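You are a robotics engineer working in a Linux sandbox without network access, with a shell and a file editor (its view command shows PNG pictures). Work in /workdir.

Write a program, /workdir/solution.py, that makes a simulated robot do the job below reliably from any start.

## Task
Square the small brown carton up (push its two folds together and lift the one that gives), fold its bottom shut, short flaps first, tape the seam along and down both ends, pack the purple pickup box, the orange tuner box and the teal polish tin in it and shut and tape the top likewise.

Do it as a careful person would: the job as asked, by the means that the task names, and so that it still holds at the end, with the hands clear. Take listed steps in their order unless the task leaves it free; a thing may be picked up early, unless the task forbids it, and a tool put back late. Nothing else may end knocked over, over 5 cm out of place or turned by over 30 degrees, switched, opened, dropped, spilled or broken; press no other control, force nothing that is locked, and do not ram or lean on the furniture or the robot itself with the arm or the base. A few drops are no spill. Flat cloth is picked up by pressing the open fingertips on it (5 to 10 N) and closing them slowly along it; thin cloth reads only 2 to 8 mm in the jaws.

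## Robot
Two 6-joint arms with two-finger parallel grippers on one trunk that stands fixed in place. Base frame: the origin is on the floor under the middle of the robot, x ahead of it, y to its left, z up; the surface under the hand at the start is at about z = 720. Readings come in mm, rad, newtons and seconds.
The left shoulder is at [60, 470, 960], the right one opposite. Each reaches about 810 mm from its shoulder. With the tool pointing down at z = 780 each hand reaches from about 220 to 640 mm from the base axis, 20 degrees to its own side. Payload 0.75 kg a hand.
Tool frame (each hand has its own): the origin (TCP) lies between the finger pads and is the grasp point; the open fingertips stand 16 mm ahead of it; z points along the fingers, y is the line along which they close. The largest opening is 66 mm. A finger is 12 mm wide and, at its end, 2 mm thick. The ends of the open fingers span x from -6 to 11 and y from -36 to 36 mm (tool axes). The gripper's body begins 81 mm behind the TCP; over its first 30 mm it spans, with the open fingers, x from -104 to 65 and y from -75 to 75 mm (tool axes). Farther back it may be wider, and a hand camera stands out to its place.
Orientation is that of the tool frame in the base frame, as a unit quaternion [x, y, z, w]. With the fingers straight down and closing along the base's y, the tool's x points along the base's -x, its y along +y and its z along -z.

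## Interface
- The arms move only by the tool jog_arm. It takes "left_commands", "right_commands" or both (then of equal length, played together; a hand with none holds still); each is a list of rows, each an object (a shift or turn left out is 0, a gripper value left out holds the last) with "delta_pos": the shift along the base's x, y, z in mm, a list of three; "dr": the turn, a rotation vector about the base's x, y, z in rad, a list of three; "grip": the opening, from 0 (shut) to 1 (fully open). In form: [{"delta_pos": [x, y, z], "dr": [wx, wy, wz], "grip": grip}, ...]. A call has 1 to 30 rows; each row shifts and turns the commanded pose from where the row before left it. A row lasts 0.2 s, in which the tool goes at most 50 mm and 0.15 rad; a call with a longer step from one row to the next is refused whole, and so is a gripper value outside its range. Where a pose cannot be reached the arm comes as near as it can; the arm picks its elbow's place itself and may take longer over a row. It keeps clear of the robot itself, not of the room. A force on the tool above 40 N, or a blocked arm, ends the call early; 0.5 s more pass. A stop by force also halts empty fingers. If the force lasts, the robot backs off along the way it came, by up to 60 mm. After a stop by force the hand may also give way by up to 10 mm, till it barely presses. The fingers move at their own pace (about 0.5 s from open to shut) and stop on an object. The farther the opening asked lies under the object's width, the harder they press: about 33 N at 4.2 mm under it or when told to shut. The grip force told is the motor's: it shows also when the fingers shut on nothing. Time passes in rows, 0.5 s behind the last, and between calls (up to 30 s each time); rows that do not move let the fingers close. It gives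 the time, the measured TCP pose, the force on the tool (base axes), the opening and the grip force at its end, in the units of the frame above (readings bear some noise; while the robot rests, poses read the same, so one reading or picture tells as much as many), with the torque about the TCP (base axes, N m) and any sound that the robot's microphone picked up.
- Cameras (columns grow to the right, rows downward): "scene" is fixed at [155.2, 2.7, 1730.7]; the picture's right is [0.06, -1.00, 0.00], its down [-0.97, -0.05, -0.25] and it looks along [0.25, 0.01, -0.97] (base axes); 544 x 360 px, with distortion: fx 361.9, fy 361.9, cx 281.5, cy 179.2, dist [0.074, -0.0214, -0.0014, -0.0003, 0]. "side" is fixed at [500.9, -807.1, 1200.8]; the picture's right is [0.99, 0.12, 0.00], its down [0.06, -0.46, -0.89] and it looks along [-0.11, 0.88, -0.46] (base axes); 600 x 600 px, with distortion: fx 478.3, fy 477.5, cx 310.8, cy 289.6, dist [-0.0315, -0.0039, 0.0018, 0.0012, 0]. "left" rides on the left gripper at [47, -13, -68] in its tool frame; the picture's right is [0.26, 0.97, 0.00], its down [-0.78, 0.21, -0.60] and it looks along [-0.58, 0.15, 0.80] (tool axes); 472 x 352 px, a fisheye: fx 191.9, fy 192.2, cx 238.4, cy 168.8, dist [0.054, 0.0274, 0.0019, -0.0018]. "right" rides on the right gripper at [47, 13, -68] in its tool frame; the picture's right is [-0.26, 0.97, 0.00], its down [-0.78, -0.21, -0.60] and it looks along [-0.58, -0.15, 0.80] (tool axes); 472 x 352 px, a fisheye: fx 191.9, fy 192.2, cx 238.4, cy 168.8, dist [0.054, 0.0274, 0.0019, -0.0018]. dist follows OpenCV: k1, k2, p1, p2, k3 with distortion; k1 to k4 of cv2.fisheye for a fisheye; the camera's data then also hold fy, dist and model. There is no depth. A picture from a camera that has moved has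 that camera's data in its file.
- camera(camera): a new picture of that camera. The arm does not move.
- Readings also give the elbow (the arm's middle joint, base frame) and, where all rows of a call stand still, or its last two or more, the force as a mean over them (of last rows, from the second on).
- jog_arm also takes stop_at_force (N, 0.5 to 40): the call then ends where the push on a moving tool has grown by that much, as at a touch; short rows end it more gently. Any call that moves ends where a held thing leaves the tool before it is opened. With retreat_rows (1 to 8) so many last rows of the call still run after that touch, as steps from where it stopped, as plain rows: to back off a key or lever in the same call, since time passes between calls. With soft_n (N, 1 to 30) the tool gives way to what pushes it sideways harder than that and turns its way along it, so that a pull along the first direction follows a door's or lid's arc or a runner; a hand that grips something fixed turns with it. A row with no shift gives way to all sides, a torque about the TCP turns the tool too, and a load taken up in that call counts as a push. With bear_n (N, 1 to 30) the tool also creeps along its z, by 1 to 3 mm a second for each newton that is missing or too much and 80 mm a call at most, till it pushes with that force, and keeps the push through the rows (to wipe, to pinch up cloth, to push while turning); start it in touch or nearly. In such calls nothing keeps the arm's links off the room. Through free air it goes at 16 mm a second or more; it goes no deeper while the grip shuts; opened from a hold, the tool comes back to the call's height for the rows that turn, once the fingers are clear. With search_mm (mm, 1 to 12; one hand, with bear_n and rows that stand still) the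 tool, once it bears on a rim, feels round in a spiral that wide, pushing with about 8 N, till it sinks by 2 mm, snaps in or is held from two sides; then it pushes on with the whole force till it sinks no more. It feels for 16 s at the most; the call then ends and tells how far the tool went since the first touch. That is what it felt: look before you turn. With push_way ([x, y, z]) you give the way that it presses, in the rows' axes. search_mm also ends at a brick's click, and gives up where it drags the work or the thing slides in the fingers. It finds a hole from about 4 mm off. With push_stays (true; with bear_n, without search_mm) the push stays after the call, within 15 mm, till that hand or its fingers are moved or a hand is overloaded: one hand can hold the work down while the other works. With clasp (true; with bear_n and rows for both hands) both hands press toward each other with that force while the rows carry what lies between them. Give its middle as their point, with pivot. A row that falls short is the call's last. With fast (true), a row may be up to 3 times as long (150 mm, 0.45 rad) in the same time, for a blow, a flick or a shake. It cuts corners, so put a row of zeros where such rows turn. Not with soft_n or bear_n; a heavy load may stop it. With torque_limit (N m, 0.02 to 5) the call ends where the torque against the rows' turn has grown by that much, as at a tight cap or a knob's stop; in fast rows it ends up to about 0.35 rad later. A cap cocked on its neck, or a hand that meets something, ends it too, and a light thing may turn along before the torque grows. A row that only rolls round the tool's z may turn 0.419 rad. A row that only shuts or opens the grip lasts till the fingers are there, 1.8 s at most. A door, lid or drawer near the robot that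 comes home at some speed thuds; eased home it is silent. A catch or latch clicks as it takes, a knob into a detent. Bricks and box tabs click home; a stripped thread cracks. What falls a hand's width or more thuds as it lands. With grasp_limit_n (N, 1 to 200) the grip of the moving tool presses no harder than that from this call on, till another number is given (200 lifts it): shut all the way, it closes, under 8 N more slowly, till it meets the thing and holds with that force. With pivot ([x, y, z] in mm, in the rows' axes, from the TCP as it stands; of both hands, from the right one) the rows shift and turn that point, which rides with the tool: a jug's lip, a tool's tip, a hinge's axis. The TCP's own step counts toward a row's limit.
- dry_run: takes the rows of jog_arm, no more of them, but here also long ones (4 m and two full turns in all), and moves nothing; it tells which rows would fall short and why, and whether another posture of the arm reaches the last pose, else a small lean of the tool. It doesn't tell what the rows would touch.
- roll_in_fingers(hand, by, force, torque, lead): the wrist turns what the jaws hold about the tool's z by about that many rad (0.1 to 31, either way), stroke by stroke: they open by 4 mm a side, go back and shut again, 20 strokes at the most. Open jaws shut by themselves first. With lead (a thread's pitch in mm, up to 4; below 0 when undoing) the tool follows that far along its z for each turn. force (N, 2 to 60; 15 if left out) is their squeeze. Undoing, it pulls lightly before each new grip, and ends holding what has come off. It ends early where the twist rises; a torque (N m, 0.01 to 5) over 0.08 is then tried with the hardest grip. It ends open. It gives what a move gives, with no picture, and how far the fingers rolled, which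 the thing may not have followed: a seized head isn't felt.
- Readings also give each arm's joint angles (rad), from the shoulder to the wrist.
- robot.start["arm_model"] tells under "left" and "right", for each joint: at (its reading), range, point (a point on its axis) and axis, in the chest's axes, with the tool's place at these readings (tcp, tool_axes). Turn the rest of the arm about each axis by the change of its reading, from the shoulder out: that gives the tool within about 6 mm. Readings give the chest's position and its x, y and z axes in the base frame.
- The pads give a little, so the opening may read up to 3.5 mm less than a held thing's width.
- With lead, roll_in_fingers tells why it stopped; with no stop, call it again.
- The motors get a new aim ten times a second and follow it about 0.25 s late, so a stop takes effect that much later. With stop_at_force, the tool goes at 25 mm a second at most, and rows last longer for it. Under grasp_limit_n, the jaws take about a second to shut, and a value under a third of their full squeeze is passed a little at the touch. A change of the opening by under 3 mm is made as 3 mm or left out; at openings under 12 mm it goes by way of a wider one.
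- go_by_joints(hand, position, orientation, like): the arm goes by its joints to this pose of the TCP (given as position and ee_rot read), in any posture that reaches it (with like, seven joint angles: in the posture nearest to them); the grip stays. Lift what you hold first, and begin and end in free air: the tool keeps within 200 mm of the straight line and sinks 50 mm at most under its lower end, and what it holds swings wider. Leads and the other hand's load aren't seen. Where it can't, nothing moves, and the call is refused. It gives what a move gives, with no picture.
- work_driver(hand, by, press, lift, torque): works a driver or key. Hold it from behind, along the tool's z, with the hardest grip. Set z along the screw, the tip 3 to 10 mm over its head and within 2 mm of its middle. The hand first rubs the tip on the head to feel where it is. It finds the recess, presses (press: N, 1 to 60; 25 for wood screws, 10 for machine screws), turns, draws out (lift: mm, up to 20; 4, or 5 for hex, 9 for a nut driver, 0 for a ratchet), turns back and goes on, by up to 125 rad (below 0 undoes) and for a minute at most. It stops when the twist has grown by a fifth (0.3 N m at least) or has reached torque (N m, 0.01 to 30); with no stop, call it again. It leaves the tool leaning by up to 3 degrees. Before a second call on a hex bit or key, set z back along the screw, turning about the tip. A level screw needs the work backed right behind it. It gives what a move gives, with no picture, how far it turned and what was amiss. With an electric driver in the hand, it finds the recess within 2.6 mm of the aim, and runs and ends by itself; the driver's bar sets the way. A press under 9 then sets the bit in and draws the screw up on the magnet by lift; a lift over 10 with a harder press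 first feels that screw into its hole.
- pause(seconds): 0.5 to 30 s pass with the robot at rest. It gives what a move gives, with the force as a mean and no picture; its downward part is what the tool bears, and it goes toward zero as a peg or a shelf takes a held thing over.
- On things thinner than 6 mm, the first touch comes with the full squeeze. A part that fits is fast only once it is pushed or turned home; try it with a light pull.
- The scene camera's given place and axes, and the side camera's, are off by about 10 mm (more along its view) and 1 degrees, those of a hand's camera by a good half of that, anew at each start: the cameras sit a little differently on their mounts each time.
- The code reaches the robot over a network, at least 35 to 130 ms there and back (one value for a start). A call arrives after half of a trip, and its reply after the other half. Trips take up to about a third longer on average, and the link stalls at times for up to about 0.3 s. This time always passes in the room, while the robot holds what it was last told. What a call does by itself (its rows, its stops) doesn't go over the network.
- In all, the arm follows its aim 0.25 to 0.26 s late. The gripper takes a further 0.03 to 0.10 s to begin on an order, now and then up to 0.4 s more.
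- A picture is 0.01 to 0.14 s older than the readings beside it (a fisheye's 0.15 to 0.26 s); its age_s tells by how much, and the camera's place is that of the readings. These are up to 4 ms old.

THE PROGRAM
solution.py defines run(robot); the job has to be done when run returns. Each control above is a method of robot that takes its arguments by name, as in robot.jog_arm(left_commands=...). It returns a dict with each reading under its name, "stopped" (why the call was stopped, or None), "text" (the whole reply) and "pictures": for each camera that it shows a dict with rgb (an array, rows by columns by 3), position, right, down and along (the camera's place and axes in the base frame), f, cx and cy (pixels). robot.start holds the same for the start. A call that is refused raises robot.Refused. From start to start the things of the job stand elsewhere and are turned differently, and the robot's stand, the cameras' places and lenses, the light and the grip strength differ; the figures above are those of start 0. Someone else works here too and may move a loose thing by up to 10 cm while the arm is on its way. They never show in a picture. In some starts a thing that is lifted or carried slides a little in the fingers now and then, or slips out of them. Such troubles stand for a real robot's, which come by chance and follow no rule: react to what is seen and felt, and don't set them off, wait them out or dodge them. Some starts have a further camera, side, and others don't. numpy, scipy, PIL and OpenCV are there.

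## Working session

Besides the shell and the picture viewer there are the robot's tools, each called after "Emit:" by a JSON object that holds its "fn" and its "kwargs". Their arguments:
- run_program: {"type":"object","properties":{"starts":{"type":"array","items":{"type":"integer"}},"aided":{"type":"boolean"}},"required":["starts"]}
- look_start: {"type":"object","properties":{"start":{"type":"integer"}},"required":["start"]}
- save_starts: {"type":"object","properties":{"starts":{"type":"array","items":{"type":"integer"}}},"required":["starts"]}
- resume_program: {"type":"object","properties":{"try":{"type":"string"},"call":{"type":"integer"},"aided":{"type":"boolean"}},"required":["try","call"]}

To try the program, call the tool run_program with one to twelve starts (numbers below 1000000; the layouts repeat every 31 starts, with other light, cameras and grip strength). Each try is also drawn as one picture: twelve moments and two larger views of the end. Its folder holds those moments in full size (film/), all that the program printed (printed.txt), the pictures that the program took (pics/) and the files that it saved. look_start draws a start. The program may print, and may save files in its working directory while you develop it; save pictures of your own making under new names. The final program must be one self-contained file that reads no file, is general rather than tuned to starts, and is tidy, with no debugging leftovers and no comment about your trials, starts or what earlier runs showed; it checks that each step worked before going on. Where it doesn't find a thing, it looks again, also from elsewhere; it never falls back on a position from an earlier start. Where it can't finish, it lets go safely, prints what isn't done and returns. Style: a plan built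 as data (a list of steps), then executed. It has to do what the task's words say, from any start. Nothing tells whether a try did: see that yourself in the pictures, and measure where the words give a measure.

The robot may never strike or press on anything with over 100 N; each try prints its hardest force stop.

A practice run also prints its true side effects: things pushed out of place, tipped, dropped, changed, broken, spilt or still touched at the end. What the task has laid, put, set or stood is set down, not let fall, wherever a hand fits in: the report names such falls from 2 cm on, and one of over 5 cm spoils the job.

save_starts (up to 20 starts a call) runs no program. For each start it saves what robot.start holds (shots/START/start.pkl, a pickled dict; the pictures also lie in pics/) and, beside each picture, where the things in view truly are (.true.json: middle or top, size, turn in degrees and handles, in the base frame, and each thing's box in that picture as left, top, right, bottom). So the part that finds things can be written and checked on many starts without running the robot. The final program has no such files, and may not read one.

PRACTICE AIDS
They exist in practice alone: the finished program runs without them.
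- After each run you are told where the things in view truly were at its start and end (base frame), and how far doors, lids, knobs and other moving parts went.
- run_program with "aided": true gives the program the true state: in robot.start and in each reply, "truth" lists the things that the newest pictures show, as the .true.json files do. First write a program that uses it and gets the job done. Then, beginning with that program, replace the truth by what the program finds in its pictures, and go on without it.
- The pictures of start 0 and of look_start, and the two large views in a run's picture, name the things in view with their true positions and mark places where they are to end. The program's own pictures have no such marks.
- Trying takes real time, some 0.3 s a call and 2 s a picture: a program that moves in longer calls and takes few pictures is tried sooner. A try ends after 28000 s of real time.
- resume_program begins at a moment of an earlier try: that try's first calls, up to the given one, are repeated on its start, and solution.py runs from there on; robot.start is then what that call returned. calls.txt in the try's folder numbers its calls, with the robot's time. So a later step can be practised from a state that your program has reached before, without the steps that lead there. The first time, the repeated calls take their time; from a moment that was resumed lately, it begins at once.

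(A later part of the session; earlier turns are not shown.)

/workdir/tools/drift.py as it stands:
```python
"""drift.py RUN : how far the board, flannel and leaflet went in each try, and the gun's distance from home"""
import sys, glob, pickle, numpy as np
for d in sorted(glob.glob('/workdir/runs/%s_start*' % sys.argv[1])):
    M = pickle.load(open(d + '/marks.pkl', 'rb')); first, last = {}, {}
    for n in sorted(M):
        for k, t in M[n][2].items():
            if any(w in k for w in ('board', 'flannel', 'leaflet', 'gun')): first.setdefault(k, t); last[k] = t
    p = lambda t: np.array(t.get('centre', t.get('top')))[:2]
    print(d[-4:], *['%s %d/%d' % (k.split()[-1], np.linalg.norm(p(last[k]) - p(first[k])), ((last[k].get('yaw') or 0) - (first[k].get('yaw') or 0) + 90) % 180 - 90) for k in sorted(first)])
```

Emit:
{"fn": "run_program", "kwargs": {"starts": [3098,3092,3073,3088,3075,3095,3078,3072,3086,3069,3070,3071], "aided": true}}

```text
start 3098: the program ran to its end; ended at 1731 s after 951 calls; force stops 0; side effects: none; picture: runs/102_start3098/film.png
truly, at the start (base frame, mm): small brown carton middle [456.0, -107.0, 722.0], turned -79.0 degrees; purple pickup box middle [567.0, 150.0, 749.0], turned -90.0 degrees; small brown carton inside top [412.0, -115.0, 793.0], turned -79.0 degrees; orange tuner box middle [473.0, 154.0, 751.0], turned -97.0 degrees; teal polish tin middle [378.0, 159.0, 754.0], turned -93.0 degrees; small brown carton left bottom flap middle [368.0, -87.0, 728.0], turned to 0.0 degrees (shut 90.0, open 0.0); small brown carton front bottom flap middle [371.0, -123.0, 722.0], turned to 0.0 degrees (shut 90.0, open 0.0); small brown carton left wall middle [449.0, -72.0, 728.0], turned to 2.0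 degrees (shut 90.0, open 0.0); small brown carton back bottom flap middle [397.0, -260.0, 731.0], turned to 0.0 degrees (shut 90.0, open 0.0); order board middle [473.0, 154.0, 724.0], turned -93.0 degrees; small brown carton back wall middle [481.0, -244.0, 731.0], turned to 178.0 degrees (shut 90.0, open 0.0); small brown carton left top flap middle [530.0, -57.0, 728.0], turned to 0.0 degrees (shut 90.0, open 0.0); small brown carton right bottom flap middle [407.0, -294.0, 724.0], turned to -0.0 degrees (shut 90.0, open 0.0); small brown carton front top flap middle [540.0, -91.0, 722.0], turned to 0.0 degrees (shut 90.0, open 0.0); small brown carton right wall middle [488.0, -279.0, 724.0], turned to 2.0 degrees (shut 90.0, open 0.0); small brown carton back top flap middle [566.0, -228.0, 731.0], turned to 0.0 degrees (shut 90.0, open 0.0)
truly, at the end (base frame, mm): small brown carton middle [326.0, -201.0, 772.0], turned 128.0 degrees; red tape gun middle [419.0, -461.0, 749.0], turned -21.0 degrees
truly, parts that move: small brown carton left bottom flap turns from 90 (shut) to 0 (open) degrees: 0 at the start, -4.1 to 124.2 on the way, 89.7 at the end; small brown carton front bottom flap turns from 90 (shut) to 0 (open) degrees: 0 at the start, -0.1 to 90.3 on the way, 90 at the end; small brown carton left wall turns from 90 (shut) to 0 (open) degrees: 2 at the start, 2 to 135 on the way, 87.3 at the end; small brown carton back bottom flap turns from 90 (shut) to 0 (open) degrees: 0 at the start, 0 to 90.3 on the way, 90 at the end; small brown carton back wall turns from 90 (shut) to 0 (open) degrees: 178 at the start, 45 to 178 on the way, 92.7 at the end; small brown carton left top flap turns from 90 (shut) to 0 (open) degrees: 0 at the start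, -1.1 to 118.1 on the way, 90 at the end; small brown carton right bottom flap turns from 90 (shut) to 0 (open) degrees: -0 at the start, -5 to 115.4 on the way, 89.7 at the end; small brown carton front top flap turns from 90 (shut) to 0 (open) degrees: 0 at the start, -4.8 to 90.3 on the way, 90.3 at the end

start 3092: the program ran to its end; ended at 1750 s after 948 calls; force stops 0; side effects: none; picture: runs/102_start3092/film.png
truly, at the start (base frame, mm): small brown carton middle [413.0, -207.0, 722.0], turned -103.0 degrees; purple pickup box middle [481.0, 12.0, 749.0], turned -161.0 degrees; small brown carton inside top [370.0, -198.0, 793.0], turned -103.0 degrees; orange tuner box middle [454.0, 103.0, 751.0], turned -168.0 degrees; teal polish tin middle [427.0, 194.0, 754.0], turned -164.0 degrees; small brown carton back bottom flap middle [298.0, -325.0, 731.0], turned to 0.0 degrees (shut 90.0, open 0.0); small brown carton back wall middle [382.0, -344.0, 731.0], turned to 178.0 degrees (shut 90.0, open 0.0); small brown carton front bottom flap middle [329.0, -188.0, 722.0], turned to 0.0 degrees (shut 90.0, open 0.0); small brown carton left bottom flap middle [340.0, -155.0, 728.0], turned to 0.0 degrees (shut 90.0, open 0.0); small brown carton left wall middle [421.0, -173.0, 728.0], turned to 2.0 degrees (shut 90.0, open 0.0); small brown carton right bottom flap middle [294.0, -360.0, 724.0], turned to -0.0 degrees (shut 90.0, open 0.0); small brown carton back top flap middle [467.0, -363.0, 731.0], turned to 0.0 degrees (shut 90.0, open 0.0); small brown carton front top flap middle [497.0, -226.0, 722.0], turned to 0.0 degrees (shut 90.0, open 0.0); small brown carton left top flap middle [501.0, -191.0, 728.0],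 turned to 0.0 degrees (shut 90.0, open 0.0); order board middle [454.0, 103.0, 724.0], turned -164.0 degrees; red tape gun middle [371.0, -564.0, 749.0], turned 21.0 degrees
truly, at the end (base frame, mm): small brown carton middle [336.0, -220.0, 772.0], turned 128.0 degrees; red tape gun middle [377.0, -559.0, 749.0], turned 22.0 degrees; small brown carton left top flap middle [433.0, -230.0, 819.0], turned to 90.0 degrees (shut 90.0, open 0.0)
truly, parts that move: small brown carton back bottom flap turns from 90 (shut) to 0 (open) degrees: 0 at the start, -1.6 to 90.3 on the way, 90 at the end; small brown carton back wall turns from 90 (shut) to 0 (open) degrees: 178 at the start, 45 to 178 on the way, 92.8 at the end; small brown carton front bottom flap turns from 90 (shut) to 0 (open) degrees: 0 at the start, -0.1 to 90.3 on the way, 90 at the end; small brown carton left bottom flap turns from 90 (shut) to 0 (open) degrees: 0 at the start, -5 to 124.2 on the way, 89.7 at the end; small brown carton left wall turns from 90 (shut) to 0 (open) degrees: 2 at the start, 2 to 135 on the way, 87.2 at the end; small brown carton right bottom flap turns from 90 (shut) to 0 (open) degrees: -0 at the start, -5.1 to 123.6 on the way, 89.7 at the end; small brown carton back top flap turns from 90 (shut) to 0 (open) degrees: 0 at the start, -0.3 to 90.3 on the way, 90.3 at the end; small brown carton front top flap turns from 90 (shut) to 0 (open) degrees: 0 at the start, -3.1 to 90.3 on the way, 90.2 at the end

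start 3073: the program ran to its end; ended at 1649 s after 918 calls; force stops 0; side effects: none; picture: runs/102_start3073/film.png
truly, at the start (base frame, mm): small brown carton middle [426.0, 6.0, 722.0], turned -77.0 degrees; purple pickup box middle [571.0, 234.0, 749.0], turned -83.0 degrees; small brown carton inside top [383.0, -4.0, 793.0], turned -77.0 degrees; orange tuner box middle [476.0, 228.0, 751.0], turned -90.0 degrees; teal polish tin middle [381.0, 221.0, 754.0], turned -86.0 degrees; order board middle [476.0, 228.0, 724.0], turned -86.0 degrees; small brown carton front bottom flap middle [342.0, -14.0, 722.0], turned to 0.0 degrees (shut 90.0, open 0.0); small brown carton left bottom flap middle [338.0, 21.0, 728.0], turned to 0.0 degrees (shut 90.0, open 0.0); small brown carton back bottom flap middle [373.0, -150.0, 731.0], turned to 0.0 degrees (shut 90.0, open 0.0); small brown carton left wall middle [418.0, 40.0, 728.0], turned to 2.0 degrees (shut 90.0, open 0.0); small brown carton back wall middle [457.0, -131.0, 731.0], turned to 178.0 degrees (shut 90.0, open 0.0); small brown carton right bottom flap middle [385.0, -183.0, 724.0], turned to -0.0 degrees (shut 90.0, open 0.0); small brown carton right wall middle [465.0, -165.0, 724.0], turned to 2.0 degrees (shut 90.0, open 0.0); small brown carton left top flap middle [499.0, 58.0, 728.0], turned to 0.0 degrees (shut 90.0, open 0.0); small brown carton front top flap middle [510.0, 25.0, 722.0], turned to 0.0 degrees (shut 90.0, open 0.0); small brown carton back top flap middle [542.0, -112.0, 731.0], turned to 0.0 degrees (shut 90.0, open 0.0)
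truly, at the end (base frame, mm): small brown carton middle [335.0, -194.0, 772.0], turned 129.0 degrees; small brown carton inside top [390.0, -148.0, 728.0], turned 129.0 degrees; red tape gun middle [448.0, -346.0, 749.0], turned -6.0 degrees
truly, parts that move: small brown carton front bottom flap turns from 90 (shut) to 0 (open) degrees: 0 at the start, 0 to 90.4 on the way, 90 at the end; small brown carton left bottom flap turns from 90 (shut) to 0 (open) degrees: 0 at the start, -3.3 to 124.6 on the way, 89.7 at the end; small brown carton back bottom flap turns from 90 (shut) to 0 (open) degrees: 0 at the start, -0.6 to 90.3 on the way, 90 at the end; small brown carton left wall turns from 90 (shut) to 0 (open) degrees: 2 at the start, 2 to 135 on the way, 87.3 at the end; small brown carton back wall turns from 90 (shut) to 0 (open) degrees: 178 at the start, 45 to 178 on the way, 92.7 at the end; small brown carton right bottom flap turns from 90 (shut) to 0 (open) degrees: -0 at the start, -5.4 to 121.4 on the way, 89.7 at the end; small brown carton right wall turns from 90 (shut) to 0 (open) degrees: 2 at the start, 2 to 135 on the way, 87.3 at the end; small brown carton left top flap turns from 90 (shut) to 0 (open) degrees: 0 at the start, -1.5 to 118.1 on the way, 90 at the end

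start 3088: the program ran to its end; ended at 2010 s after 1099 calls; force stops 0; side effects: none; picture: runs/102_start3088/film.png
truly, at the start (base frame, mm): small brown carton middle [410.0, -25.0, 722.0], turned -90.0 degrees; purple pickup box middle [392.0, 341.0, 749.0], turned 32.0 degrees; small brown carton inside top [365.0, -25.0, 793.0], turned -90.0 degrees; orange tuner box middle [437.0, 258.0, 751.0], turned 25.0 degrees; teal polish tin middle [483.0, 174.0, 754.0], turned 29.0 degrees; small brown carton front bottom flap middle [324.0, -25.0, 722.0], turned to 0.0 degrees (shut 90.0, open 0.0); small brown carton left bottom flap middle [328.0, 10.0, 728.0], turned to 0.0 degrees (shut 90.0, open 0.0); small brown carton back bottom flap middle [324.0, -165.0, 731.0], turned to 0.0 degrees (shut 90.0, open 0.0); small brown carton left wall middle [410.0, 10.0, 728.0], turned to 2.0 degrees (shut 90.0, open 0.0); small brown carton back wall middle [410.0, -165.0, 731.0], turned to 178.0 degrees (shut 90.0, open 0.0); small brown carton left top flap middle [492.0, 10.0, 728.0], turned to 0.0 degrees (shut 90.0, open 0.0); small brown carton front top flap middle [496.0, -25.0, 722.0], turned to 0.0 degrees (shut 90.0, open 0.0); small brown carton back top flap middle [496.0, -165.0, 731.0], turned to 0.0 degrees (shut 90.0, open 0.0); order board middle [437.0, 258.0, 724.0], turned 29.0 degrees; red tape gun middle [400.0, -400.0, 749.0], turned 0.0 degrees
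truly, at the end (base frame, mm): small brown carton middle [339.0, -208.0, 772.0], turned 130.0 degrees; small brown carton inside top [394.0, -162.0, 728.0], turned 130.0 degrees; red tape gun middle [409.0, -405.0, 749.0], turned -7.0 degrees
truly, parts that move: small brown carton front bottom flap turns from 90 (shut) to 0 (open) degrees: 0 at the start, 0 to 90.3 on the way, 90 at the end; small brown carton left bottom flap turns from 90 (shut) to 0 (open) degrees: 0 at the start, -4.8 to 124.4 on the way, 89.7 at the end; small brown carton back bottom flap turns from 90 (shut) to 0 (open) degrees: 0 at the start, -0.9 to 90.3 on the way, 90 at the end; small brown carton left wall turns from 90 (shut) to 0 (open) degrees: 2 at the start, 2 to 135 on the way, 87.3 at the end; small brown carton back wall turns from 90 (shut) to 0 (open) degrees: 178 at the start, 45 to 178 on the way, 92.7 at the end; small brown carton left top flap turns from 90 (shut) to 0 (open) degrees: 0 at the start, 0 to 124 on the way, 90 at the end; small brown carton front top flap turns from 90 (shut) to 0 (open) degrees: 0 at the start, -3.8 to 90.3 on the way, 90.3 at the end; small brown carton back top flap turns from 90 (shut) to 0 (open) degrees: 0 at the start, -1.1 to 90.3 on the way, 90.3 at the end

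start 3075: the program ran to its end; ended at 2008 s after 1146 calls; force stops 0; side effects: none; picture: runs/102_start3075/film.png
truly, at the start (base frame, mm): small brown carton middle [307.0, -4.0, 722.0], turned -53.0 degrees; purple pickup box middle [401.0, 432.0, 749.0], turned 6.0 degrees; small brown carton inside top [271.0, -31.0, 793.0], turned -53.0 degrees; orange tuner box middle [406.0, 337.0, 751.0], turned -1.0 degrees; teal polish tin middle [411.0, 242.0, 754.0], turned 3.0 degrees; small brown carton back wall middle [391.0, -115.0, 731.0], turned to 178.0 degrees (shut 90.0, open 0.0); small brown carton left wall middle [285.0, 24.0, 728.0], turned to 2.0 degrees (shut 90.0, open 0.0); small brown carton back top flap middle [460.0, -63.0, 731.0], turned to 0.0 degrees (shut 90.0, open 0.0); small brown carton front top flap middle [375.0, 48.0, 722.0], turned to 0.0 degrees (shut 90.0, open 0.0); small brown carton left top flap middle [351.0, 74.0, 728.0], turned to 0.0 degrees (shut 90.0, open 0.0); small brown carton back bottom flap middle [322.0, -168.0, 731.0], turned to 0.0 degrees (shut 90.0, open 0.0); small brown carton front bottom flap middle [238.0, -56.0, 722.0], turned to 0.0 degrees (shut 90.0, open 0.0); small brown carton left bottom flap middle [220.0, -26.0, 728.0], turned to 0.0 degrees (shut 90.0, open 0.0); small brown carton right wall middle [412.0, -144.0, 724.0], turned to 2.0 degrees (shut 90.0, open 0.0); small brown carton right top flap middle [478.0, -94.0, 724.0], turned to -0.0 degrees (shut 90.0, open 0.0); small brown carton right bottom flap middle [347.0, -193.0, 724.0], turned to -0.0 degrees (shut 90.0, open 0.0)
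truly, at the end (base frame, mm): small brown carton middle [329.0, -196.0, 772.0], turned 128.0 degrees; red tape gun middle [388.0, -393.0, 749.0], turned -13.0 degrees; order board middle [406.0, 337.0, 724.0], turned 3.0 degrees
truly, parts that move: small brown carton back wall turns from 90 (shut) to 0 (open) degrees: 178 at the start, 45 to 178 on the way, 92.8 at the end; small brown carton left wall turns from 90 (shut) to 0 (open) degrees: 2 at the start, 2 to 135 on the way, 87.2 at the end; small brown carton back top flap turns from 90 (shut) to 0 (open) degrees: 0 at the start, -0.8 to 90.3 on the way, 90.3 at the end; small brown carton front top flap turns from 90 (shut) to 0 (open) degrees: 0 at the start, -2.6 to 90.3 on the way, 90.2 at the end; small brown carton left top flap turns from 90 (shut) to 0 (open) degrees: 0 at the start, 0 to 124 on the way, 90 at the end; small brown carton back bottom flap turns from 90 (shut) to 0 (open) degrees: 0 at the start, -2.6 to 90.3 on the way, 90 at the end; small brown carton front bottom flap turns from 90 (shut) to 0 (open) degrees: 0 at the start, 0 to 90.4 on the way, 90 at the end; small brown carton left bottom flap turns from 90 (shut) to 0 (open) degrees: 0 at the start, -4.3 to 124.3 on the way, 89.7 at the end

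start 3095: the program ran to its end; ended at 1857 s after 991 calls; force stops 0; side effects: none; picture: runs/102_start3095/film.png
truly, at the start (base frame, mm): small brown carton middle [327.0, -172.0, 722.0], turned -69.0 degrees; purple pickup box middle [476.0, 259.0, 749.0], turned -19.0 degrees; small brown carton inside top [285.0, -188.0, 793.0], turned -69.0 degrees; orange tuner box middle [440.0, 171.0, 751.0], turned -26.0 degrees; teal polish tin middle [404.0, 83.0, 754.0], turned -22.0 degrees; order board middle [440.0, 171.0, 724.0], turned -22.0 degrees; small brown carton left top flap middle [392.0, -109.0, 728.0], turned to 0.0 degrees (shut 90.0, open 0.0); small brown carton back wall middle [377.0, -302.0, 731.0], turned to 178.0 degrees (shut 90.0, open 0.0); small brown carton left wall middle [315.0, -139.0, 728.0], turned to 2.0 degrees (shut 90.0, open 0.0); small brown carton back top flap middle [458.0, -271.0, 731.0], turned to 0.0 degrees (shut 90.0, open 0.0); small brown carton back bottom flap middle [296.0, -333.0, 731.0], turned to 0.0 degrees (shut 90.0, open 0.0); small brown carton front top flap middle [408.0, -141.0, 722.0], turned to 0.0 degrees (shut 90.0, open 0.0); small brown carton front bottom flap middle [246.0, -203.0, 722.0], turned to 0.0 degrees (shut 90.0, open 0.0); small brown carton left bottom flap middle [238.0, -168.0, 728.0], turned to 0.0 degrees (shut 90.0, open 0.0); red tape gun middle [347.0, -520.0, 749.0], turned 7.0 degrees
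truly, at the end (base frame, mm): small brown carton middle [328.0, -192.0, 772.0], turned 129.0 degrees; red tape gun middle [361.0, -508.0, 749.0], turned 9.0 degrees
truly, parts that move: small brown carton left top flap turns from 90 (shut) to 0 (open) degrees: 0 at the start, -0.7 to 124 on the way, 90 at the end; small brown carton back wall turns from 90 (shut) to 0 (open) degrees: 178 at the start, 45 to 178 on the way, 92.7 at the end; small brown carton left wall turns from 90 (shut) to 0 (open) degrees: 2 at the start, 2 to 135 on the way, 87.3 at the end; small brown carton back top flap turns from 90 (shut) to 0 (open) degrees: 0 at the start, -29.4 to 90.3 on the way, 90.3 at the end; small brown carton back bottom flap turns from 90 (shut) to 0 (open) degrees: 0 at the start, -15 to 90.3 on the way, 90 at the end; small brown carton front top flap turns from 90 (shut) to 0 (open) degrees: 0 at the start, -11.3 to 90.3 on the way, 90.3 at the end; small brown carton front bottom flap turns from 90 (shut) to 0 (open) degrees: 0 at the start, -17.2 to 90.4 on the way, 90 at the end; small brown carton left bottom flap turns from 90 (shut) to 0 (open) degrees: 0 at the start, -3.6 to 124.1 on the way, 89.7 at the end

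start 3078: the program ran to its end; ended at 1692 s after 902 calls; force stops 0; side effects: none; picture: runs/102_start3078/film.png
truly, at the start (base frame, mm): small brown carton middle [366.0, -120.0, 722.0], turned -85.0 degrees; purple pickup box middle [492.0, 91.0, 749.0], turned -171.0 degrees; small brown carton inside top [321.0, -124.0, 793.0], turned -85.0 degrees; orange tuner box middle [482.0, 185.0, 751.0], turned -178.0 degrees; teal polish tin middle [473.0, 280.0, 754.0], turned -174.0 degrees; small brown carton back wall middle [377.0, -260.0, 731.0], turned to 178.0 degrees (shut 90.0, open 0.0); small brown carton back bottom flap middle [291.0, -267.0, 731.0], turned to 0.0 degrees (shut 90.0, open 0.0); small brown carton back top flap middle [463.0, -253.0, 731.0], turned to 0.0 degrees (shut 90.0, open 0.0); small brown carton left wall middle [363.0, -85.0, 728.0], turned to 2.0 degrees (shut 90.0, open 0.0); small brown carton front bottom flap middle [280.0, -127.0, 722.0], turned to 0.0 degrees (shut 90.0, open 0.0); small brown carton front top flap middle [452.0, -113.0, 722.0], turned to 0.0 degrees (shut 90.0, open 0.0); small brown carton left bottom flap middle [281.0, -92.0, 728.0], turned to 0.0 degrees (shut 90.0, open 0.0); small brown carton left top flap middle [445.0, -78.0, 728.0], turned to 0.0 degrees (shut 90.0, open 0.0); carton leaflet middle [693.0, -260.0, 853.0], turned -103.0 degrees; order board middle [482.0, 185.0, 724.0], turned -174.0 degrees; red tape gun middle [359.0, -492.0, 749.0], turned -5.0 degrees
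truly, at the end (base frame, mm): small brown carton middle [336.0, -191.0, 772.0], turned 129.0 degrees; red tape gun middle [366.0, -469.0, 749.0], turned 15.0 degrees
truly, parts that move: small brown carton back wall turns from 90 (shut) to 0 (open) degrees: 178 at the start, 45 to 178 on the way, 91.9 at the end; small brown carton back bottom flap turns from 90 (shut) to 0 (open) degrees: 0 at the start, -0.8 to 90.3 on the way, 90 at the end; small brown carton back top flap turns from 90 (shut) to 0 (open) degrees: 0 at the start, -0.8 to 90.3 on the way, 90.3 at the end; small brown carton left wall turns from 90 (shut) to 0 (open) degrees: 2 at the start, 2 to 135 on the way, 88.1 at the end; small brown carton front bottom flap turns from 90 (shut) to 0 (open) degrees: 0 at the start, 0 to 90.4 on the way, 90 at the end; small brown carton front top flap turns from 90 (shut) to 0 (open) degrees: 0 at the start, -2.3 to 90.3 on the way, 90.3 at the end; small brown carton left bottom flap turns from 90 (shut) to 0 (open) degrees: 0 at the start, -4.7 to 124.3 on the way, 89.7 at the end; small brown carton left top flap turns from 90 (shut) to 0 (open) degrees: 0 at the start, -0.4 to 118 on the way, 90 at the end

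start 3072: the program ran to its end; ended at 1840 s after 953 calls; force stops 0; side effects: none; picture: runs/102_start3072/film.png
truly, at the start (base frame, mm): small brown carton middle [373.0, -180.0, 722.0], turned -89.0 degrees; purple pickup box middle [289.0, 46.0, 749.0], turned 128.0 degrees; small brown carton inside top [328.0, -181.0, 793.0], turned -89.0 degrees; orange tuner box middle [367.0, 101.0, 751.0], turned 121.0 degrees; teal polish tin middle [444.0, 156.0, 754.0], turned 125.0 degrees; order board middle [367.0, 101.0, 724.0], turned 125.0 degrees; small brown carton back wall middle [376.0, -320.0, 731.0], turned to 178.0 degrees (shut 90.0, open 0.0); small brown carton back top flap middle [462.0, -318.0, 731.0], turned to 0.0 degrees (shut 90.0, open 0.0); small brown carton right wall middle [376.0, -355.0, 724.0], turned to 2.0 degrees (shut 90.0, open 0.0); small brown carton back bottom flap middle [289.0, -322.0, 731.0], turned to 0.0 degrees (shut 90.0, open 0.0); small brown carton right top flap middle [459.0, -353.0, 724.0], turned to -0.0 degrees (shut 90.0, open 0.0); small brown carton right bottom flap middle [294.0, -357.0, 724.0], turned to -0.0 degrees (shut 90.0, open 0.0); small brown carton left wall middle [372.0, -145.0, 728.0], turned to 2.0 degrees (shut 90.0, open 0.0); small brown carton front top flap middle [459.0, -178.0, 722.0], turned to 0.0 degrees (shut 90.0, open 0.0); small brown carton front bottom flap middle [286.0, -182.0, 722.0], turned to 0.0 degrees (shut 90.0, open 0.0); small brown carton left top flap middle [454.0, -143.0, 728.0], turned to 0.0 degrees (shut 90.0, open 0.0)
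truly, at the end (base frame, mm): small brown carton middle [336.0, -198.0, 772.0], turned 128.0 degrees; small brown carton inside top [392.0, -154.0, 728.0], turned 128.0 degrees; red tape gun middle [365.0, -554.0, 749.0], turned 22.0 degrees
truly, parts that move: small brown carton back wall turns from 90 (shut) to 0 (open) degrees: 178 at the start, 45 to 178 on the way, 91.8 at the end; small brown carton back top flap turns from 90 (shut) to 0 (open) degrees: 0 at the start, -1.4 to 90.4 on the way, 90.3 at the end; small brown carton right wall turns from 90 (shut) to 0 (open) degrees: 2 at the start, 2 to 135 on the way, 88.2 at the end; small brown carton back bottom flap turns from 90 (shut) to 0 (open) degrees: 0 at the start, -0.7 to 90.3 on the way, 90 at the end; small brown carton right top flap turns from 90 (shut) to 0 (open) degrees: -0 at the start, -2.1 to 120.9 on the way, 90 at the end; small brown carton right bottom flap turns from 90 (shut) to 0 (open) degrees: -0 at the start, -5.2 to 121.7 on the way, 89.7 at the end; small brown carton left wall turns from 90 (shut) to 0 (open) degrees: 2 at the start, 2 to 135 on the way, 88.2 at the end; small brown carton front top flap turns from 90 (shut) to 0 (open) degrees: 0 at the start, -1.2 to 90.3 on the way, 90.2 at the end

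start 3086: the program ran to its end; ended at 1793 s after 970 calls; force stops 0; side effects: none; picture: runs/102_start3086/film.png
truly, at the start (base frame, mm): purple pickup box middle [298.0, 126.0, 749.0], turned 118.0 degrees; small brown carton inside top [432.0, -177.0, 793.0], turned 129.0 degrees; orange tuner box middle [385.0, 166.0, 751.0], turned 111.0 degrees; teal polish tin middle [471.0, 205.0, 754.0], turned 115.0 degrees; order board middle [385.0, 166.0, 724.0], turned 115.0 degrees; small brown carton left top flap middle [356.0, -284.0, 728.0], turned to 0.0 degrees (shut 90.0, open 0.0); small brown carton front top flap middle [330.0, -260.0, 722.0], turned to 0.0 degrees (shut 90.0, open 0.0); small brown carton left wall middle [419.0, -232.0, 728.0], turned to 2.0 degrees (shut 90.0, open 0.0); small brown carton right bottom flap middle [350.0, -17.0, 724.0], turned to -0.0 degrees (shut 90.0, open 0.0); small brown carton back bottom flap middle [375.0, -42.0, 731.0], turned to 0.0 degrees (shut 90.0, open 0.0); small brown carton back top flap middle [242.0, -152.0, 731.0], turned to 0.0 degrees (shut 90.0, open 0.0); small brown carton back wall middle [308.0, -97.0, 731.0], turned to 178.0 degrees (shut 90.0, open 0.0); small brown carton left bottom flap middle [483.0, -180.0, 728.0], turned to 0.0 degrees (shut 90.0, open 0.0); small brown carton front bottom flap middle [464.0, -150.0, 722.0], turned to 0.0 degrees (shut 90.0, open 0.0); small brown carton right wall middle [286.0, -69.0, 724.0], turned to 2.0 degrees (shut 90.0, open 0.0); small brown carton right top flap middle [222.0, -122.0, 724.0], turned to -0.0 degrees (shut 90.0, open 0.0)
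truly, at the end (base frame, mm): small brown carton middle [329.0, -195.0, 772.0], turned 128.0 degrees; red tape gun middle [388.0, -537.0, 749.0], turned 21.0 degrees
truly, parts that move: small brown carton left top flap turns from 90 (shut) to 0 (open) degrees: 0 at the start, 0 to 124 on the way, 90 at the end; small brown carton front top flap turns from 90 (shut) to 0 (open) degrees: 0 at the start, -2.1 to 90.3 on the way, 90.3 at the end; small brown carton left wall turns from 90 (shut) to 0 (open) degrees: 2 at the start, 2 to 135 on the way, 87.3 at the end; small brown carton right bottom flap turns from 90 (shut) to 0 (open) degrees: -0 at the start, -4.8 to 114.2 on the way, 89.7 at the end; small brown carton back bottom flap turns from 90 (shut) to 0 (open) degrees: 0 at the start, -0.7 to 90.3 on the way, 90 at the end; small brown carton back top flap turns from 90 (shut) to 0 (open) degrees: 0 at the start, -0.5 to 90.3 on the way, 90.3 at the end; small brown carton back wall turns from 90 (shut) to 0 (open) degrees: 178 at the start, 45 to 178 on the way, 92.7 at the end; small brown carton left bottom flap turns from 90 (shut) to 0 (open) degrees: 0 at the start, -2.7 to 124.8 on the way, 89.7 at the end

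start 3069: the program ran to its end; ended at 1715 s after 914 calls; force stops 0; side effects: none; picture: runs/102_start3069/film.png
truly, at the start (base frame, mm): small brown carton middle [357.0, -93.0, 722.0], turned -82.0 degrees; purple pickup box middle [366.0, 298.0, 749.0], turned 46.0 degrees; small brown carton inside top [313.0, -99.0, 793.0], turned -82.0 degrees; orange tuner box middle [431.0, 228.0, 751.0], turned 39.0 degrees; teal polish tin middle [496.0, 159.0, 754.0], turned 43.0 degrees; order board middle [431.0, 228.0, 724.0], turned 43.0 degrees; small brown carton left wall middle [352.0, -58.0, 728.0], turned to 2.0 degrees (shut 90.0, open 0.0); small brown carton left bottom flap middle [270.0, -70.0, 728.0], turned to 0.0 degrees (shut 90.0, open 0.0); small brown carton front bottom flap middle [271.0, -105.0, 722.0], turned to 0.0 degrees (shut 90.0, open 0.0); small brown carton left top flap middle [433.0, -46.0, 728.0], turned to 0.0 degrees (shut 90.0, open 0.0); small brown carton front top flap middle [442.0, -80.0, 722.0], turned to 0.0 degrees (shut 90.0, open 0.0); small brown carton back wall middle [377.0, -231.0, 731.0], turned to 178.0 degrees (shut 90.0, open 0.0); small brown carton back bottom flap middle [291.0, -243.0, 731.0], turned to 0.0 degrees (shut 90.0, open 0.0); small brown carton back top flap middle [462.0, -219.0, 731.0], turned to 0.0 degrees (shut 90.0, open 0.0); small brown carton right wall middle [382.0, -266.0, 724.0], turned to 2.0 degrees (shut 90.0, open 0.0); small brown carton right bottom flap middle [300.0, -278.0, 724.0], turned to -0.0 degrees (shut 90.0, open 0.0)
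truly, at the end (base frame, mm): small brown carton middle [340.0, -192.0, 772.0], turned 128.0 degrees; small brown carton inside top [396.0, -148.0, 728.0], turned 128.0 degrees; red tape gun middle [382.0, -555.0, 749.0], turned -35.0 degrees
truly, parts that move: small brown carton left wall turns from 90 (shut) to 0 (open) degrees: 2 at the start, 2 to 135 on the way, 87.3 at the end; small brown carton left bottom flap turns from 90 (shut) to 0 (open) degrees: 0 at the start, -4.5 to 124.9 on the way, 89.7 at the end; small brown carton front bottom flap turns from 90 (shut) to 0 (open) degrees: 0 at the start, 0 to 90.3 on the way, 90 at the end; small brown carton left top flap turns from 90 (shut) to 0 (open) degrees: 0 at the start, 0 to 118.6 on the way, 90 at the end; small brown carton front top flap turns from 90 (shut) to 0 (open) degrees: 0 at the start, -1.3 to 90.3 on the way, 90.2 at the end; small brown carton back wall turns from 90 (shut) to 0 (open) degrees: 178 at the start, 45 to 178 on the way, 92.7 at the end; small brown carton back bottom flap turns from 90 (shut) to 0 (open) degrees: 0 at the start, -1.5 to 90.3 on the way, 90 at the end; small brown carton back top flap turns from 90 (shut) to 0 (open) degrees: 0 at the start, -3.9 to 90.3 on the way, 90.3 at the end

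start 3070: the program ran to its end; ended at 1801 s after 958 calls; force stops 0; side effects: none; picture: runs/102_start3070/film.png
truly, at the start (base frame, mm): small brown carton middle [452.0, -95.0, 722.0], turned -93.0 degrees; purple pickup box middle [311.0, 111.0, 749.0], turned -176.0 degrees; small brown carton inside top [408.0, -92.0, 794.0], turned -93.0 degrees; orange tuner box middle [309.0, 206.0, 751.0], turned 177.0 degrees; teal polish tin middle [307.0, 301.0, 754.0], turned -179.0 degrees; order board middle [309.0, 206.0, 724.0], turned -179.0 degrees; small brown carton left bottom flap middle [372.0, -55.0, 728.0], turned to 0.0 degrees (shut 90.0, open 0.0); small brown carton left wall middle [454.0, -60.0, 728.0], turned to 2.0 degrees (shut 90.0, open 0.0); small brown carton front bottom flap middle [366.0, -90.0, 722.0], turned to -0.0 degrees (shut 90.0, open 0.0); small brown carton left top flap middle [537.0, -64.0, 728.0], turned to 0.0 degrees (shut 90.0, open 0.0); small brown carton back bottom flap middle [359.0, -230.0, 731.0], turned to 0.0 degrees (shut 90.0, open 0.0); small brown carton front top flap middle [539.0, -99.0, 722.0], turned to -0.0 degrees (shut 90.0, open 0.0); small brown carton right bottom flap middle [361.0, -265.0, 724.0], turned to -0.0 degrees (shut 90.0, open 0.0); small brown carton back wall middle [445.0, -234.0, 731.0], turned to 178.0 degrees (shut 90.0, open 0.0); small brown carton right wall middle [443.0, -270.0, 724.0], turned to 2.0 degrees (shut 90.0, open 0.0); small brown carton back top flap middle [531.0, -239.0, 731.0], turned to 0.0 degrees (shut 90.0, open 0.0)
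truly, at the end (base frame, mm): small brown carton middle [333.0, -204.0, 772.0], turned 128.0 degrees; red tape gun middle [439.0, -487.0, 749.0], turned 12.0 degrees
truly, parts that move: small brown carton left bottom flap turns from 90 (shut) to 0 (open) degrees: 0 at the start, -3.5 to 124.9 on the way, 89.7 at the end; small brown carton left wall turns from 90 (shut) to 0 (open) degrees: 2 at the start, 2 to 135 on the way, 87.8 at the end; small brown carton front bottom flap turns from 90 (shut) to 0 (open) degrees: -0 at the start, -0 to 90.4 on the way, 90 at the end; small brown carton left top flap turns from 90 (shut) to 0 (open) degrees: 0 at the start, 0 to 118.1 on the way, 90 at the end; small brown carton back bottom flap turns from 90 (shut) to 0 (open) degrees: 0 at the start, -0.8 to 90.3 on the way, 90 at the end; small brown carton front top flap turns from 90 (shut) to 0 (open) degrees: -0 at the start, -2.1 to 90.3 on the way, 90.2 at the end; small brown carton right bottom flap turns from 90 (shut) to 0 (open) degrees: -0 at the start, -5.2 to 121.7 on the way, 89.7 at the end; small brown carton back wall turns from 90 (shut) to 0 (open) degrees: 178 at the start, 45 to 178 on the way, 92.2 at the end

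start 3071: the program ran to its end; ended at 2090 s after 1118 calls; force stops 0; side effects: none; picture: runs/102_start3071/film.png
truly, at the start (base frame, mm): purple pickup box middle [534.0, 310.0, 749.0], turned 31.0 degrees; small brown carton inside top [476.0, -122.0, 793.0], turned -134.0 degrees; orange tuner box middle [579.0, 226.0, 751.0], turned 24.0 degrees; teal polish tin middle [624.0, 142.0, 754.0], turned 28.0 degrees; small brown carton back wall middle [412.0, -254.0, 731.0], turned to 178.0 degrees (shut 90.0, open 0.0); small brown carton back bottom flap middle [349.0, -194.0, 731.0], turned to 0.0 degrees (shut 90.0, open 0.0); small brown carton right wall middle [388.0, -280.0, 724.0], turned to 2.0 degrees (shut 90.0, open 0.0); small brown carton right bottom flap middle [328.0, -223.0, 724.0], turned to -0.0 degrees (shut 90.0, open 0.0); small brown carton back top flap middle [475.0, -313.0, 731.0], turned to 0.0 degrees (shut 90.0, open 0.0); small brown carton right top flap middle [448.0, -336.0, 724.0], turned to -0.0 degrees (shut 90.0, open 0.0); small brown carton front bottom flap middle [446.0, -93.0, 722.0], turned to 0.0 degrees (shut 90.0, open 0.0); small brown carton left wall middle [533.0, -127.0, 728.0], turned to 2.0 degrees (shut 90.0, open 0.0); small brown carton left bottom flap middle [473.0, -70.0, 728.0], turned to 0.0 degrees (shut 90.0, open 0.0); small brown carton front top flap middle [571.0, -212.0, 722.0], turned to 0.0 degrees (shut 90.0, open 0.0); small brown carton left top flap middle [592.0, -184.0, 728.0], turned to 0.0 degrees (shut 90.0, open 0.0); red tape gun middle [489.0, -509.0, 749.0], turned -5.0 degrees
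truly, at the end (base frame, mm): small brown carton middle [327.0, -195.0, 772.0], turned 127.0 degrees; red tape gun middle [490.0, -483.0, 749.0], turned 16.0 degrees
truly, parts that move: small brown carton back wall turns from 90 (shut) to 0 (open) degrees: 178 at the start, 45 to 178 on the way, 92.6 at the end; small brown carton back bottom flap turns from 90 (shut) to 0 (open) degrees: 0 at the start, -0.9 to 90.3 on the way, 90 at the end; small brown carton right wall turns from 90 (shut) to 0 (open) degrees: 2 at the start, 2 to 135 on the way, 87.4 at the end; small brown carton right bottom flap turns from 90 (shut) to 0 (open) degrees: -0 at the start, -4.9 to 122.2 on the way, 89.7 at the end; small brown carton back top flap turns from 90 (shut) to 0 (open) degrees: 0 at the start, -1.4 to 90.4 on the way, 90.3 at the end; small brown carton right top flap turns from 90 (shut) to 0 (open) degrees: -0 at the start, -2.5 to 120.2 on the way, 90 at the end; small brown carton front bottom flap turns from 90 (shut) to 0 (open) degrees: 0 at the start, 0 to 90.4 on the way, 90 at the end; small brown carton left wall turns from 90 (shut) to 0 (open) degrees: 2 at the start, 2 to 135 on the way, 87.4 at the end
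```

```bash
cd /workdir; grep -H -B1 "TROUBLE\|FAILED" runs/102_start*/log.txt | grep -v "TROUBLE\|^--" | cut -c6-200; echo; grep -aH "out of reach\|thud\|REFUSED" runs/102_start*/log.txt | cut -c6-200; echo; for r in runs/102_start*; do echo -n "$r: "; tail -1 $r/log.txt | cut -c1-100; done; python3 tools/drift.py 102
```

```text
102_start3069/log.txt-619 pack the tin: the tin has moved
102_start3070/log.txt-495 pack the purple box: the purple box has moved
102_start3071/log.txt-328 tape the bottom: stopped in row 4 (right hand): the held thing left the tool; the commanded pose is now the measured one
102_start3071/log.txt-501 tape the bottom: the tape does not take hold
102_start3072/log.txt-562 pack the orange box: stopped in row 8 (right hand): the held thing left the tool; the commanded pose is now the measured one
102_start3075/log.txt-330 tape the bottom: stopped in row 19 (right hand): the held thing left the tool; the commanded pose is now the measured one
102_start3075/log.txt-621 pack the purple box: the purple box has moved
102_start3075/log.txt-978 tape the top: stopped in row 10 (right hand): the held thing left the tool; the commanded pose is now the measured one
102_start3078/log.txt-613 pack the tin: stopped in row 6 (left hand): the held thing left the tool; the commanded pose is now the measured one
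102_start3088/log.txt-894 tape the top: the roller is not where it should be on the carton
102_start3088/log.txt-912 tape the top: a pose was out of reach
102_start3088/log.txt-928 tape the top: a pose was out of reach
102_start3092/log.txt-637 pack the tin: the tin has moved
102_start3098/log.txt-624 pack the tin: the tin has moved

102_start3071/log.txt:328  ! stopped in row 4 (right hand): the held thing left the tool; the commanded pose is now the measured one heard: thud
102_start3072/log.txt:729  ! left hand out of reach, approached as far as the arm can: row 1 (row 1: the arm can't take that pose from this posture; short by 9.0 mm and 0.017 rad)
102_start3072/log.txt:923  ! left hand out of reach, approached as far as the arm can: row 1 (row 1: joint 2 at its end (1 is at the shoulder); short by 7.0 mm and 0.017 rad)
102_start3088/log.txt:905  ! left hand out of reach, approached as far as the arm can: row 1 (row 1: joint 2 at its end (1 is at the shoulder); short by 23.0 mm and 0.035 rad)
102_start3088/log.txt:905 letting go: a pose was out of reach
102_start3088/log.txt:907  ! left hand out of reach, approached as far as the arm can: row 1 (row 1: joint 2 at its end (1 is at the shoulder); short by 23.0 mm and 0.035 rad)
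102_start3088/log.txt:907 letting go: a pose was out of reach
102_start3088/log.txt:911  ! left hand out of reach, approached as far as the arm can: row 1 (row 1: joint 2 at its end (1 is at the shoulder); short by 22.0 mm and 0.035 rad)
102_start3088/log.txt:911 letting go: a pose was out of reach
102_start3088/log.txt:912  ! left hand out of reach, approached as far as the arm can: row 1 (row 1: joint 2 at its end (1 is at the shoulder); short by 20.0 mm and 0.035 rad)
102_start3088/log.txt:912 tape the top: a pose was out of reach
102_start3088/log.txt:919  ! left hand out of reach, approached as far as the arm can: row 1 (row 1: joint 2 at its end (1 is at the shoulder); short by 21.0 mm and 0.035 rad)
102_start3088/log.txt:919 letting go: a pose was out of reach
102_start3088/log.txt:923  ! left hand out of reach, approached as far as the arm can: row 1 (row 1: joint 2 at its end (1 is at the shoulder); short by 18.0 mm and 0.035 rad)
102_start3088/log.txt:923 letting go: a pose was out of reach
102_start3088/log.txt:927  ! left hand out of reach, approached as far as the arm can: row 1 (row 1: joint 2 at its end (1 is at the shoulder); short by 16.0 mm and 0.035 rad)
102_start3088/log.txt:927 letting go: a pose was out of reach
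102_start3088/log.txt:928  ! left hand out of reach, approached as far as the arm can: row 1 (row 1: joint 2 at its end (1 is at the shoulder); short by 13.0 mm and 0.017 rad)
102_start3088/log.txt:928 tape the top: a pose was out of reach
102_start3088/log.txt:935  ! left hand out of reach, approached as far as the arm can: row 1 (row 1: the arm is stretched; short by 8.0 mm and 0.017 rad)
102_start3088/log.txt:936  ! left hand out of reach, approached as far as the arm can: row 1 (row 1: the arm is stretched; short by 7.0 mm and 0.017 rad)
102_start3092/log.txt:415  ! left hand out of reach, approached as far as the arm can: row 1 (row 1: joint 2 at its end (1 is at the shoulder); short by 9.0 mm and 0.035 rad)
102_start3092/log.txt:416  ! left hand out of reach, approached as far as the arm can: row 1 (row 1: the arm is stretched; short by 9.0 mm and 0.0 rad)
102_start3098/log.txt:919  ! left hand out of reach, approached as far as the arm can: row 1 (row 1: joint 2 at its end (1 is at the shoulder); short by 7.0 mm and 0.017 rad)

runs/102_start3069: 914 == end t1715 cpu155 [(513, 'purple pickup box'), (618, 'teal polish tin'), (669, 'purple pickup 
runs/102_start3070: 958 == end t1800 cpu180 [(494, 'purple pickup box'), (563, 'purple pickup box'), (710, 'purple picku
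runs/102_start3071: 1118 == end t2090 cpu194 [(753, 'purple pickup box'), (886, 'purple pickup box'), (886, 'orange tune
runs/102_start3072: 953 == end t1839 cpu190 [(511, 'purple pickup box'), (629, 'orange tuner box'), (704, 'purple pickup
runs/102_start3073: 918 == end t1649 cpu173 [(548, 'purple pickup box'), (606, 'orange tuner box'), (611, 'orange tuner 
runs/102_start3075: 1146 == end t2008 cpu224 [(619, 'purple pickup box'), (688, 'purple pickup box'), (826, 'purple pick
runs/102_start3078: 902 == end t1692 cpu171 [(523, 'purple pickup box'), (589, 'orange tuner box'), (664, 'purple pickup
runs/102_start3086: 970 == end t1793 cpu187 [(588, 'purple pickup box'), (722, 'purple pickup box'), (722, 'orange tuner
runs/102_start3088: 1099 == end t2010 cpu191 [(555, 'purple pickup box'), (686, 'purple pickup box'), (686, 'orange tune
runs/102_start3092: 948 == end t1750 cpu198 [(635, 'teal polish tin'), (636, 'teal polish tin'), (711, 'purple pickup bo
runs/102_start3095: 991 == end t1857 cpu168 [(569, 'purple pickup box'), (633, 'orange tuner box'), (701, 'purple pickup
runs/102_start3098: 951 == end t1731 cpu183 [(521, 'purple pickup box'), (581, 'orange tuner box'), (622, 'teal polish t
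3069 flannel 0/0 leaflet 0/0 board 0/0 gun 20/-20
3070 flannel 0/0 leaflet 0/0 board 0/0 gun 6/3
3071 flannel 0/0 leaflet 0/0 board 0/0 gun 26/21
3072 flannel 0/0 leaflet 0/0 board 1/0 gun 8/1
3073 flannel 0/0 leaflet 0/0 board 0/0 gun 16/-7
3075 flannel 1/0 leaflet 0/0 board 0/0 gun 16/-16
3078 flannel 0/0 leaflet 3/1 board 0/0 gun 24/20
3086 flannel 0/0 leaflet 0/0 board 0/0 gun 17/1
3088 flannel 0/0 leaflet 0/0 board 0/0 gun 10/-7
3092 flannel 0/0 leaflet 0/0 board 0/0 gun 7/1
3095 flannel 0/0 leaflet 0/0 board 0/0 gun 18/2
3098 flannel 0/0 leaflet 0/0 board 0/0 gun 17/-7
```

```bash
cd /workdir; for r in 3098 3073 3069; do n=$(grep "stances" runs/102_start$r/log.txt | tail -2 | head -1 | cut -d' ' -f1); echo $r; awk -v a=$n '$1>=a && $1<=a+28' runs/102_start$r/log.txt | cut -c1-125; done
```

```text
3098
745  stances (-8, 54) (0, 54)
749  look carton m0.63 n369 err [0 -1 0] th1 [1 -2 0 -3] C[397 -140 772] d-67 th87 T[0 65 -1 64] B[90 90 90 0]
749  look carton m0.63 n370 err [0 -1 0] th1 [1 -2 0 -3] C[397 -140 772] d-67 th87 T[0 65 -1 64] B[90 90 90 0]
754  look carton m0.61 n513 err [-1 -1 0] th0 [1 -1 0 -3] C[397 -140 772] d-67 th87 T[0 65 -1 64] B[90 90 90 0]
759  l e[-1 0 -2] f[-2 2 16] r e[-7 -6 -8] f[0 0 18] C[397 -140 772] d-67 th87 T[0 118 -1 120] B[90 90 90 0]
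760  l e[-3 -3 -1] f[-3 1 17] o64 r e[-3 1 -2] f[2 2 14] C[397 -140 772] d-67 th87 T[0 108 -1 108] B[90 90 90 0]
761  l e[-5 -4 2] f[-7 1 20] o64 r e[0 2 3] f[6 3 16] o64 C[397 -140 772] d-67 th87 T[7 100 2 96] B[90 90 90 0]
762  l e[-4 -3 1] f[-10 6 24] o54 r e[2 1 1] f[10 5 12] o56 C[398 -141 772] d-67 th87 T[19 92 16 89] B[90 90 90 0]
763  l e[-7 -3 1] f[-10 7 22] o43 r e[2 0 2] f[11 4 11] o44 C[398 -141 772] d-67 th87 T[33 88 28 88] B[90 90 90 0]
764  l e[-7 -3 1] f[-12 10 23] o32 r e[1 -1 1] f[8 2 16] o32 C[398 -141 772] d-67 th87 T[45 88 40 88] B[90 90 90 0]
765  l e[-10 -4 2] f[-11 10 24] o23 r e[4 0 1] f[11 3 16] o23 C[398 -141 772] d-67 th87 T[54 89 48 89] B[90 90 90 0]
767 eased l e[-9 -7 3] f[-3 0 0] o23 r e[5 -2 6] f[1 1 -2] o24 C[396 -144 772] d-69 th87 T[47 88 46 88] B[90 90 90 0]
768 eased l e[-5 -5 3] f[3 -5 -1] o37 r e[3 -2 6] f[0 -1 -1] o36 C[397 -144 772] d-69 th87 T[38 88 37 88] B[90 90 90 0]
769 eased l e[-2 -3 1] f[2 -4 -1] o48 r e[0 0 4] f[0 -1 -2] o48 C[397 -144 772] d-69 th87 T[29 88 28 88] B[90 90 90 0]
770 eased l e[-1 -2 0] f[2 -3 -1] o60 r e[1 0 3] f[0 0 -2] o60 C[398 -145 772] d-69 th87 T[29 88 26 88] B[90 90 90 0]
771 loose l e[-1 -2 1] f[0 2 1] o60 r e[1 0 2] f[1 1 -2] o60 C[398 -145 772] d-69 th87 T[29 88 26 88] B[90 90 90 0]
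3073
729  stances (-8, 54) (0, 54)
733  look carton m0.68 n356 err [2 0 0] th1 [1 -3 0 -3] C[395 -139 772] d-66 th87 T[-1 62 1 65]
733  look carton m0.68 n356 err [2 -1 0] th1 [0 -3 0 -3] C[395 -139 772] d-66 th87 T[-1 62 1 65]
738  look carton m0.67 n457 err [2 -1 0] th0 [1 -3 0 -3] C[395 -139 772] d-66 th87 T[-1 62 1 65] B[90 90 0 90]
743  l e[-1 1 -3] f[-1 1 16] r e[-9 -2 -12] f[1 1 11] C[395 -139 772] d-66 th87 T[-1 118 1 120]
744  l e[-3 -2 0] f[-4 1 19] o65 r e[-4 2 -5] f[3 3 10] C[395 -139 772] d-66 th87 T[-1 108 1 106]
745  l e[-5 -3 2] f[-8 2 20] o64 r e[-1 3 3] f[5 2 16] o65 C[395 -139 772] d-66 th87 T[5 100 3 95]
746  l e[-6 -2 1] f[-8 1 19] o55 r e[1 4 2] f[10 7 12] o56 C[395 -139 772] d-66 th87 T[17 92 15 88]
747  l e[-8 -3 1] f[-9 5 21] o45 r e[2 2 1] f[11 6 11] o44 C[394 -140 772] d-67 th87 T[31 88 27 88]
748  l e[-9 -3 0] f[-11 7 22] o34 r e[1 1 1] f[8 4 17] o33 C[394 -140 772] d-67 th87 T[43 88 39 88]
749  l e[-10 -3 0] f[-12 10 23] o22 r e[3 2 1] f[9 6 15] o23 C[395 -140 772] d-67 th87 T[52 89 50 89]
751 eased l e[-8 -7 6] f[-3 0 1] o26 r e[5 1 7] f[2 2 -2] o24 C[394 -142 772] d-68 th87 T[46 88 45 88]
752 eased l e[-5 -3 2] f[2 -4 0] o36 r e[2 0 4] f[1 -1 -1] o37 C[394 -143 772] d-68 th87 T[38 88 38 88]
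753 eased l e[-3 -3 1] f[3 -4 0] o48 r e[1 2 3] f[0 0 -2] o48 C[395 -143 772] d-68 th87 T[29 88 28 88]
754 eased l e[-3 -2 1] f[3 -3 0] o60 r e[0 2 2] f[0 -1 -3] o60 C[395 -143 772] d-68 th87 T[28 88 27 88]
755 loose l e[-3 -2 2] f[1 2 3] o60 r e[1 2 0] f[3 0 -3] o60 C[395 -143 772] d-68 th87 T[28 88 27 88]
3069
714  stances (-8, 54) (0, 54)
718  look carton m0.60 n370 err [-1 -1 0] th0 [-2 3 2 -3] C[399 -139 772] d-67 th87 T[0 61 -1 66] B[90 90 90 0]
718  look carton m0.59 n374 err [-1 -1 0] th0 [-2 3 2 -4] C[399 -139 772] d-67 th87 T[0 61 -1 66] B[90 90 90 0]
723  look carton m0.59 n510 err [-1 0 0] th0 [-2 1 1 -3] C[399 -139 772] d-67 th87 T[0 61 -1 66] B[90 90 90 0]
728  l e[-2 3 -3] f[-2 2 16] r e[-9 -2 -14] f[1 0 8] C[399 -139 772] d-67 th87 T[0 119 -1 120] B[90 90 90 0]
729  l e[-4 0 -1] f[-1 -3 15] o65 r e[-4 1 -6] f[4 3 8] C[399 -139 772] d-67 th87 T[0 109 -1 107] B[90 90 90 0]
730  l e[-5 -1 1] f[-7 4 20] o64 r e[0 2 3] f[6 2 15] o65 C[399 -139 772] d-67 th87 T[8 100 4 96] B[90 90 90 0]
731  l e[-5 -1 0] f[-11 9 22] o55 r e[1 2 2] f[10 5 11] o55 C[399 -139 772] d-67 th87 T[20 93 18 90] B[90 90 90 0]
732  l e[-6 -2 1] f[-12 8 23] o43 r e[2 0 2] f[10 5 11] o44 C[399 -140 772] d-68 th87 T[33 88 31 88] B[90 90 90 0]
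733  l e[-7 -2 0] f[-11 9 22] o32 r e[2 -1 1] f[6 2 17] o34 C[399 -140 772] d-68 th87 T[44 88 42 88] B[90 90 90 0]
734  l e[-9 -3 2] f[-12 10 23] o23 r e[6 0 1] f[10 4 14] o23 C[399 -141 772] d-68 th87 T[52 89 49 89] B[90 90 90 0]
736 eased l e[-11 -4 4] f[-2 0 0] o25 r e[5 -1 7] f[2 2 -2] o24 C[398 -142 772] d-69 th87 T[47 88 45 88] B[90 90 90 0]
737 eased l e[-7 -2 2] f[2 -4 -1] o37 r e[2 -1 5] f[0 0 -2] o36 C[399 -142 772] d-70 th87 T[39 88 38 88] B[90 90 90 0]
738 eased l e[-3 0 1] f[2 -2 -2] o48 r e[-1 1 4] f[-1 0 -1] o48 C[399 -142 772] d-70 th87 T[29 88 29 88] B[90 90 90 0]
739 eased l e[-2 1 0] f[3 -2 -1] o60 r e[0 1 4] f[-1 0 -1] o60 C[400 -143 772] d-70 th87 T[28 88 26 88] B[90 90 90 0]
740 loose l e[-2 1 1] f[0 0 1] o60 r e[0 1 2] f[2 0 -3] o60 C[400 -143 772] d-70 th87 T[28 88 26 88] B[90 90 90 0]
```

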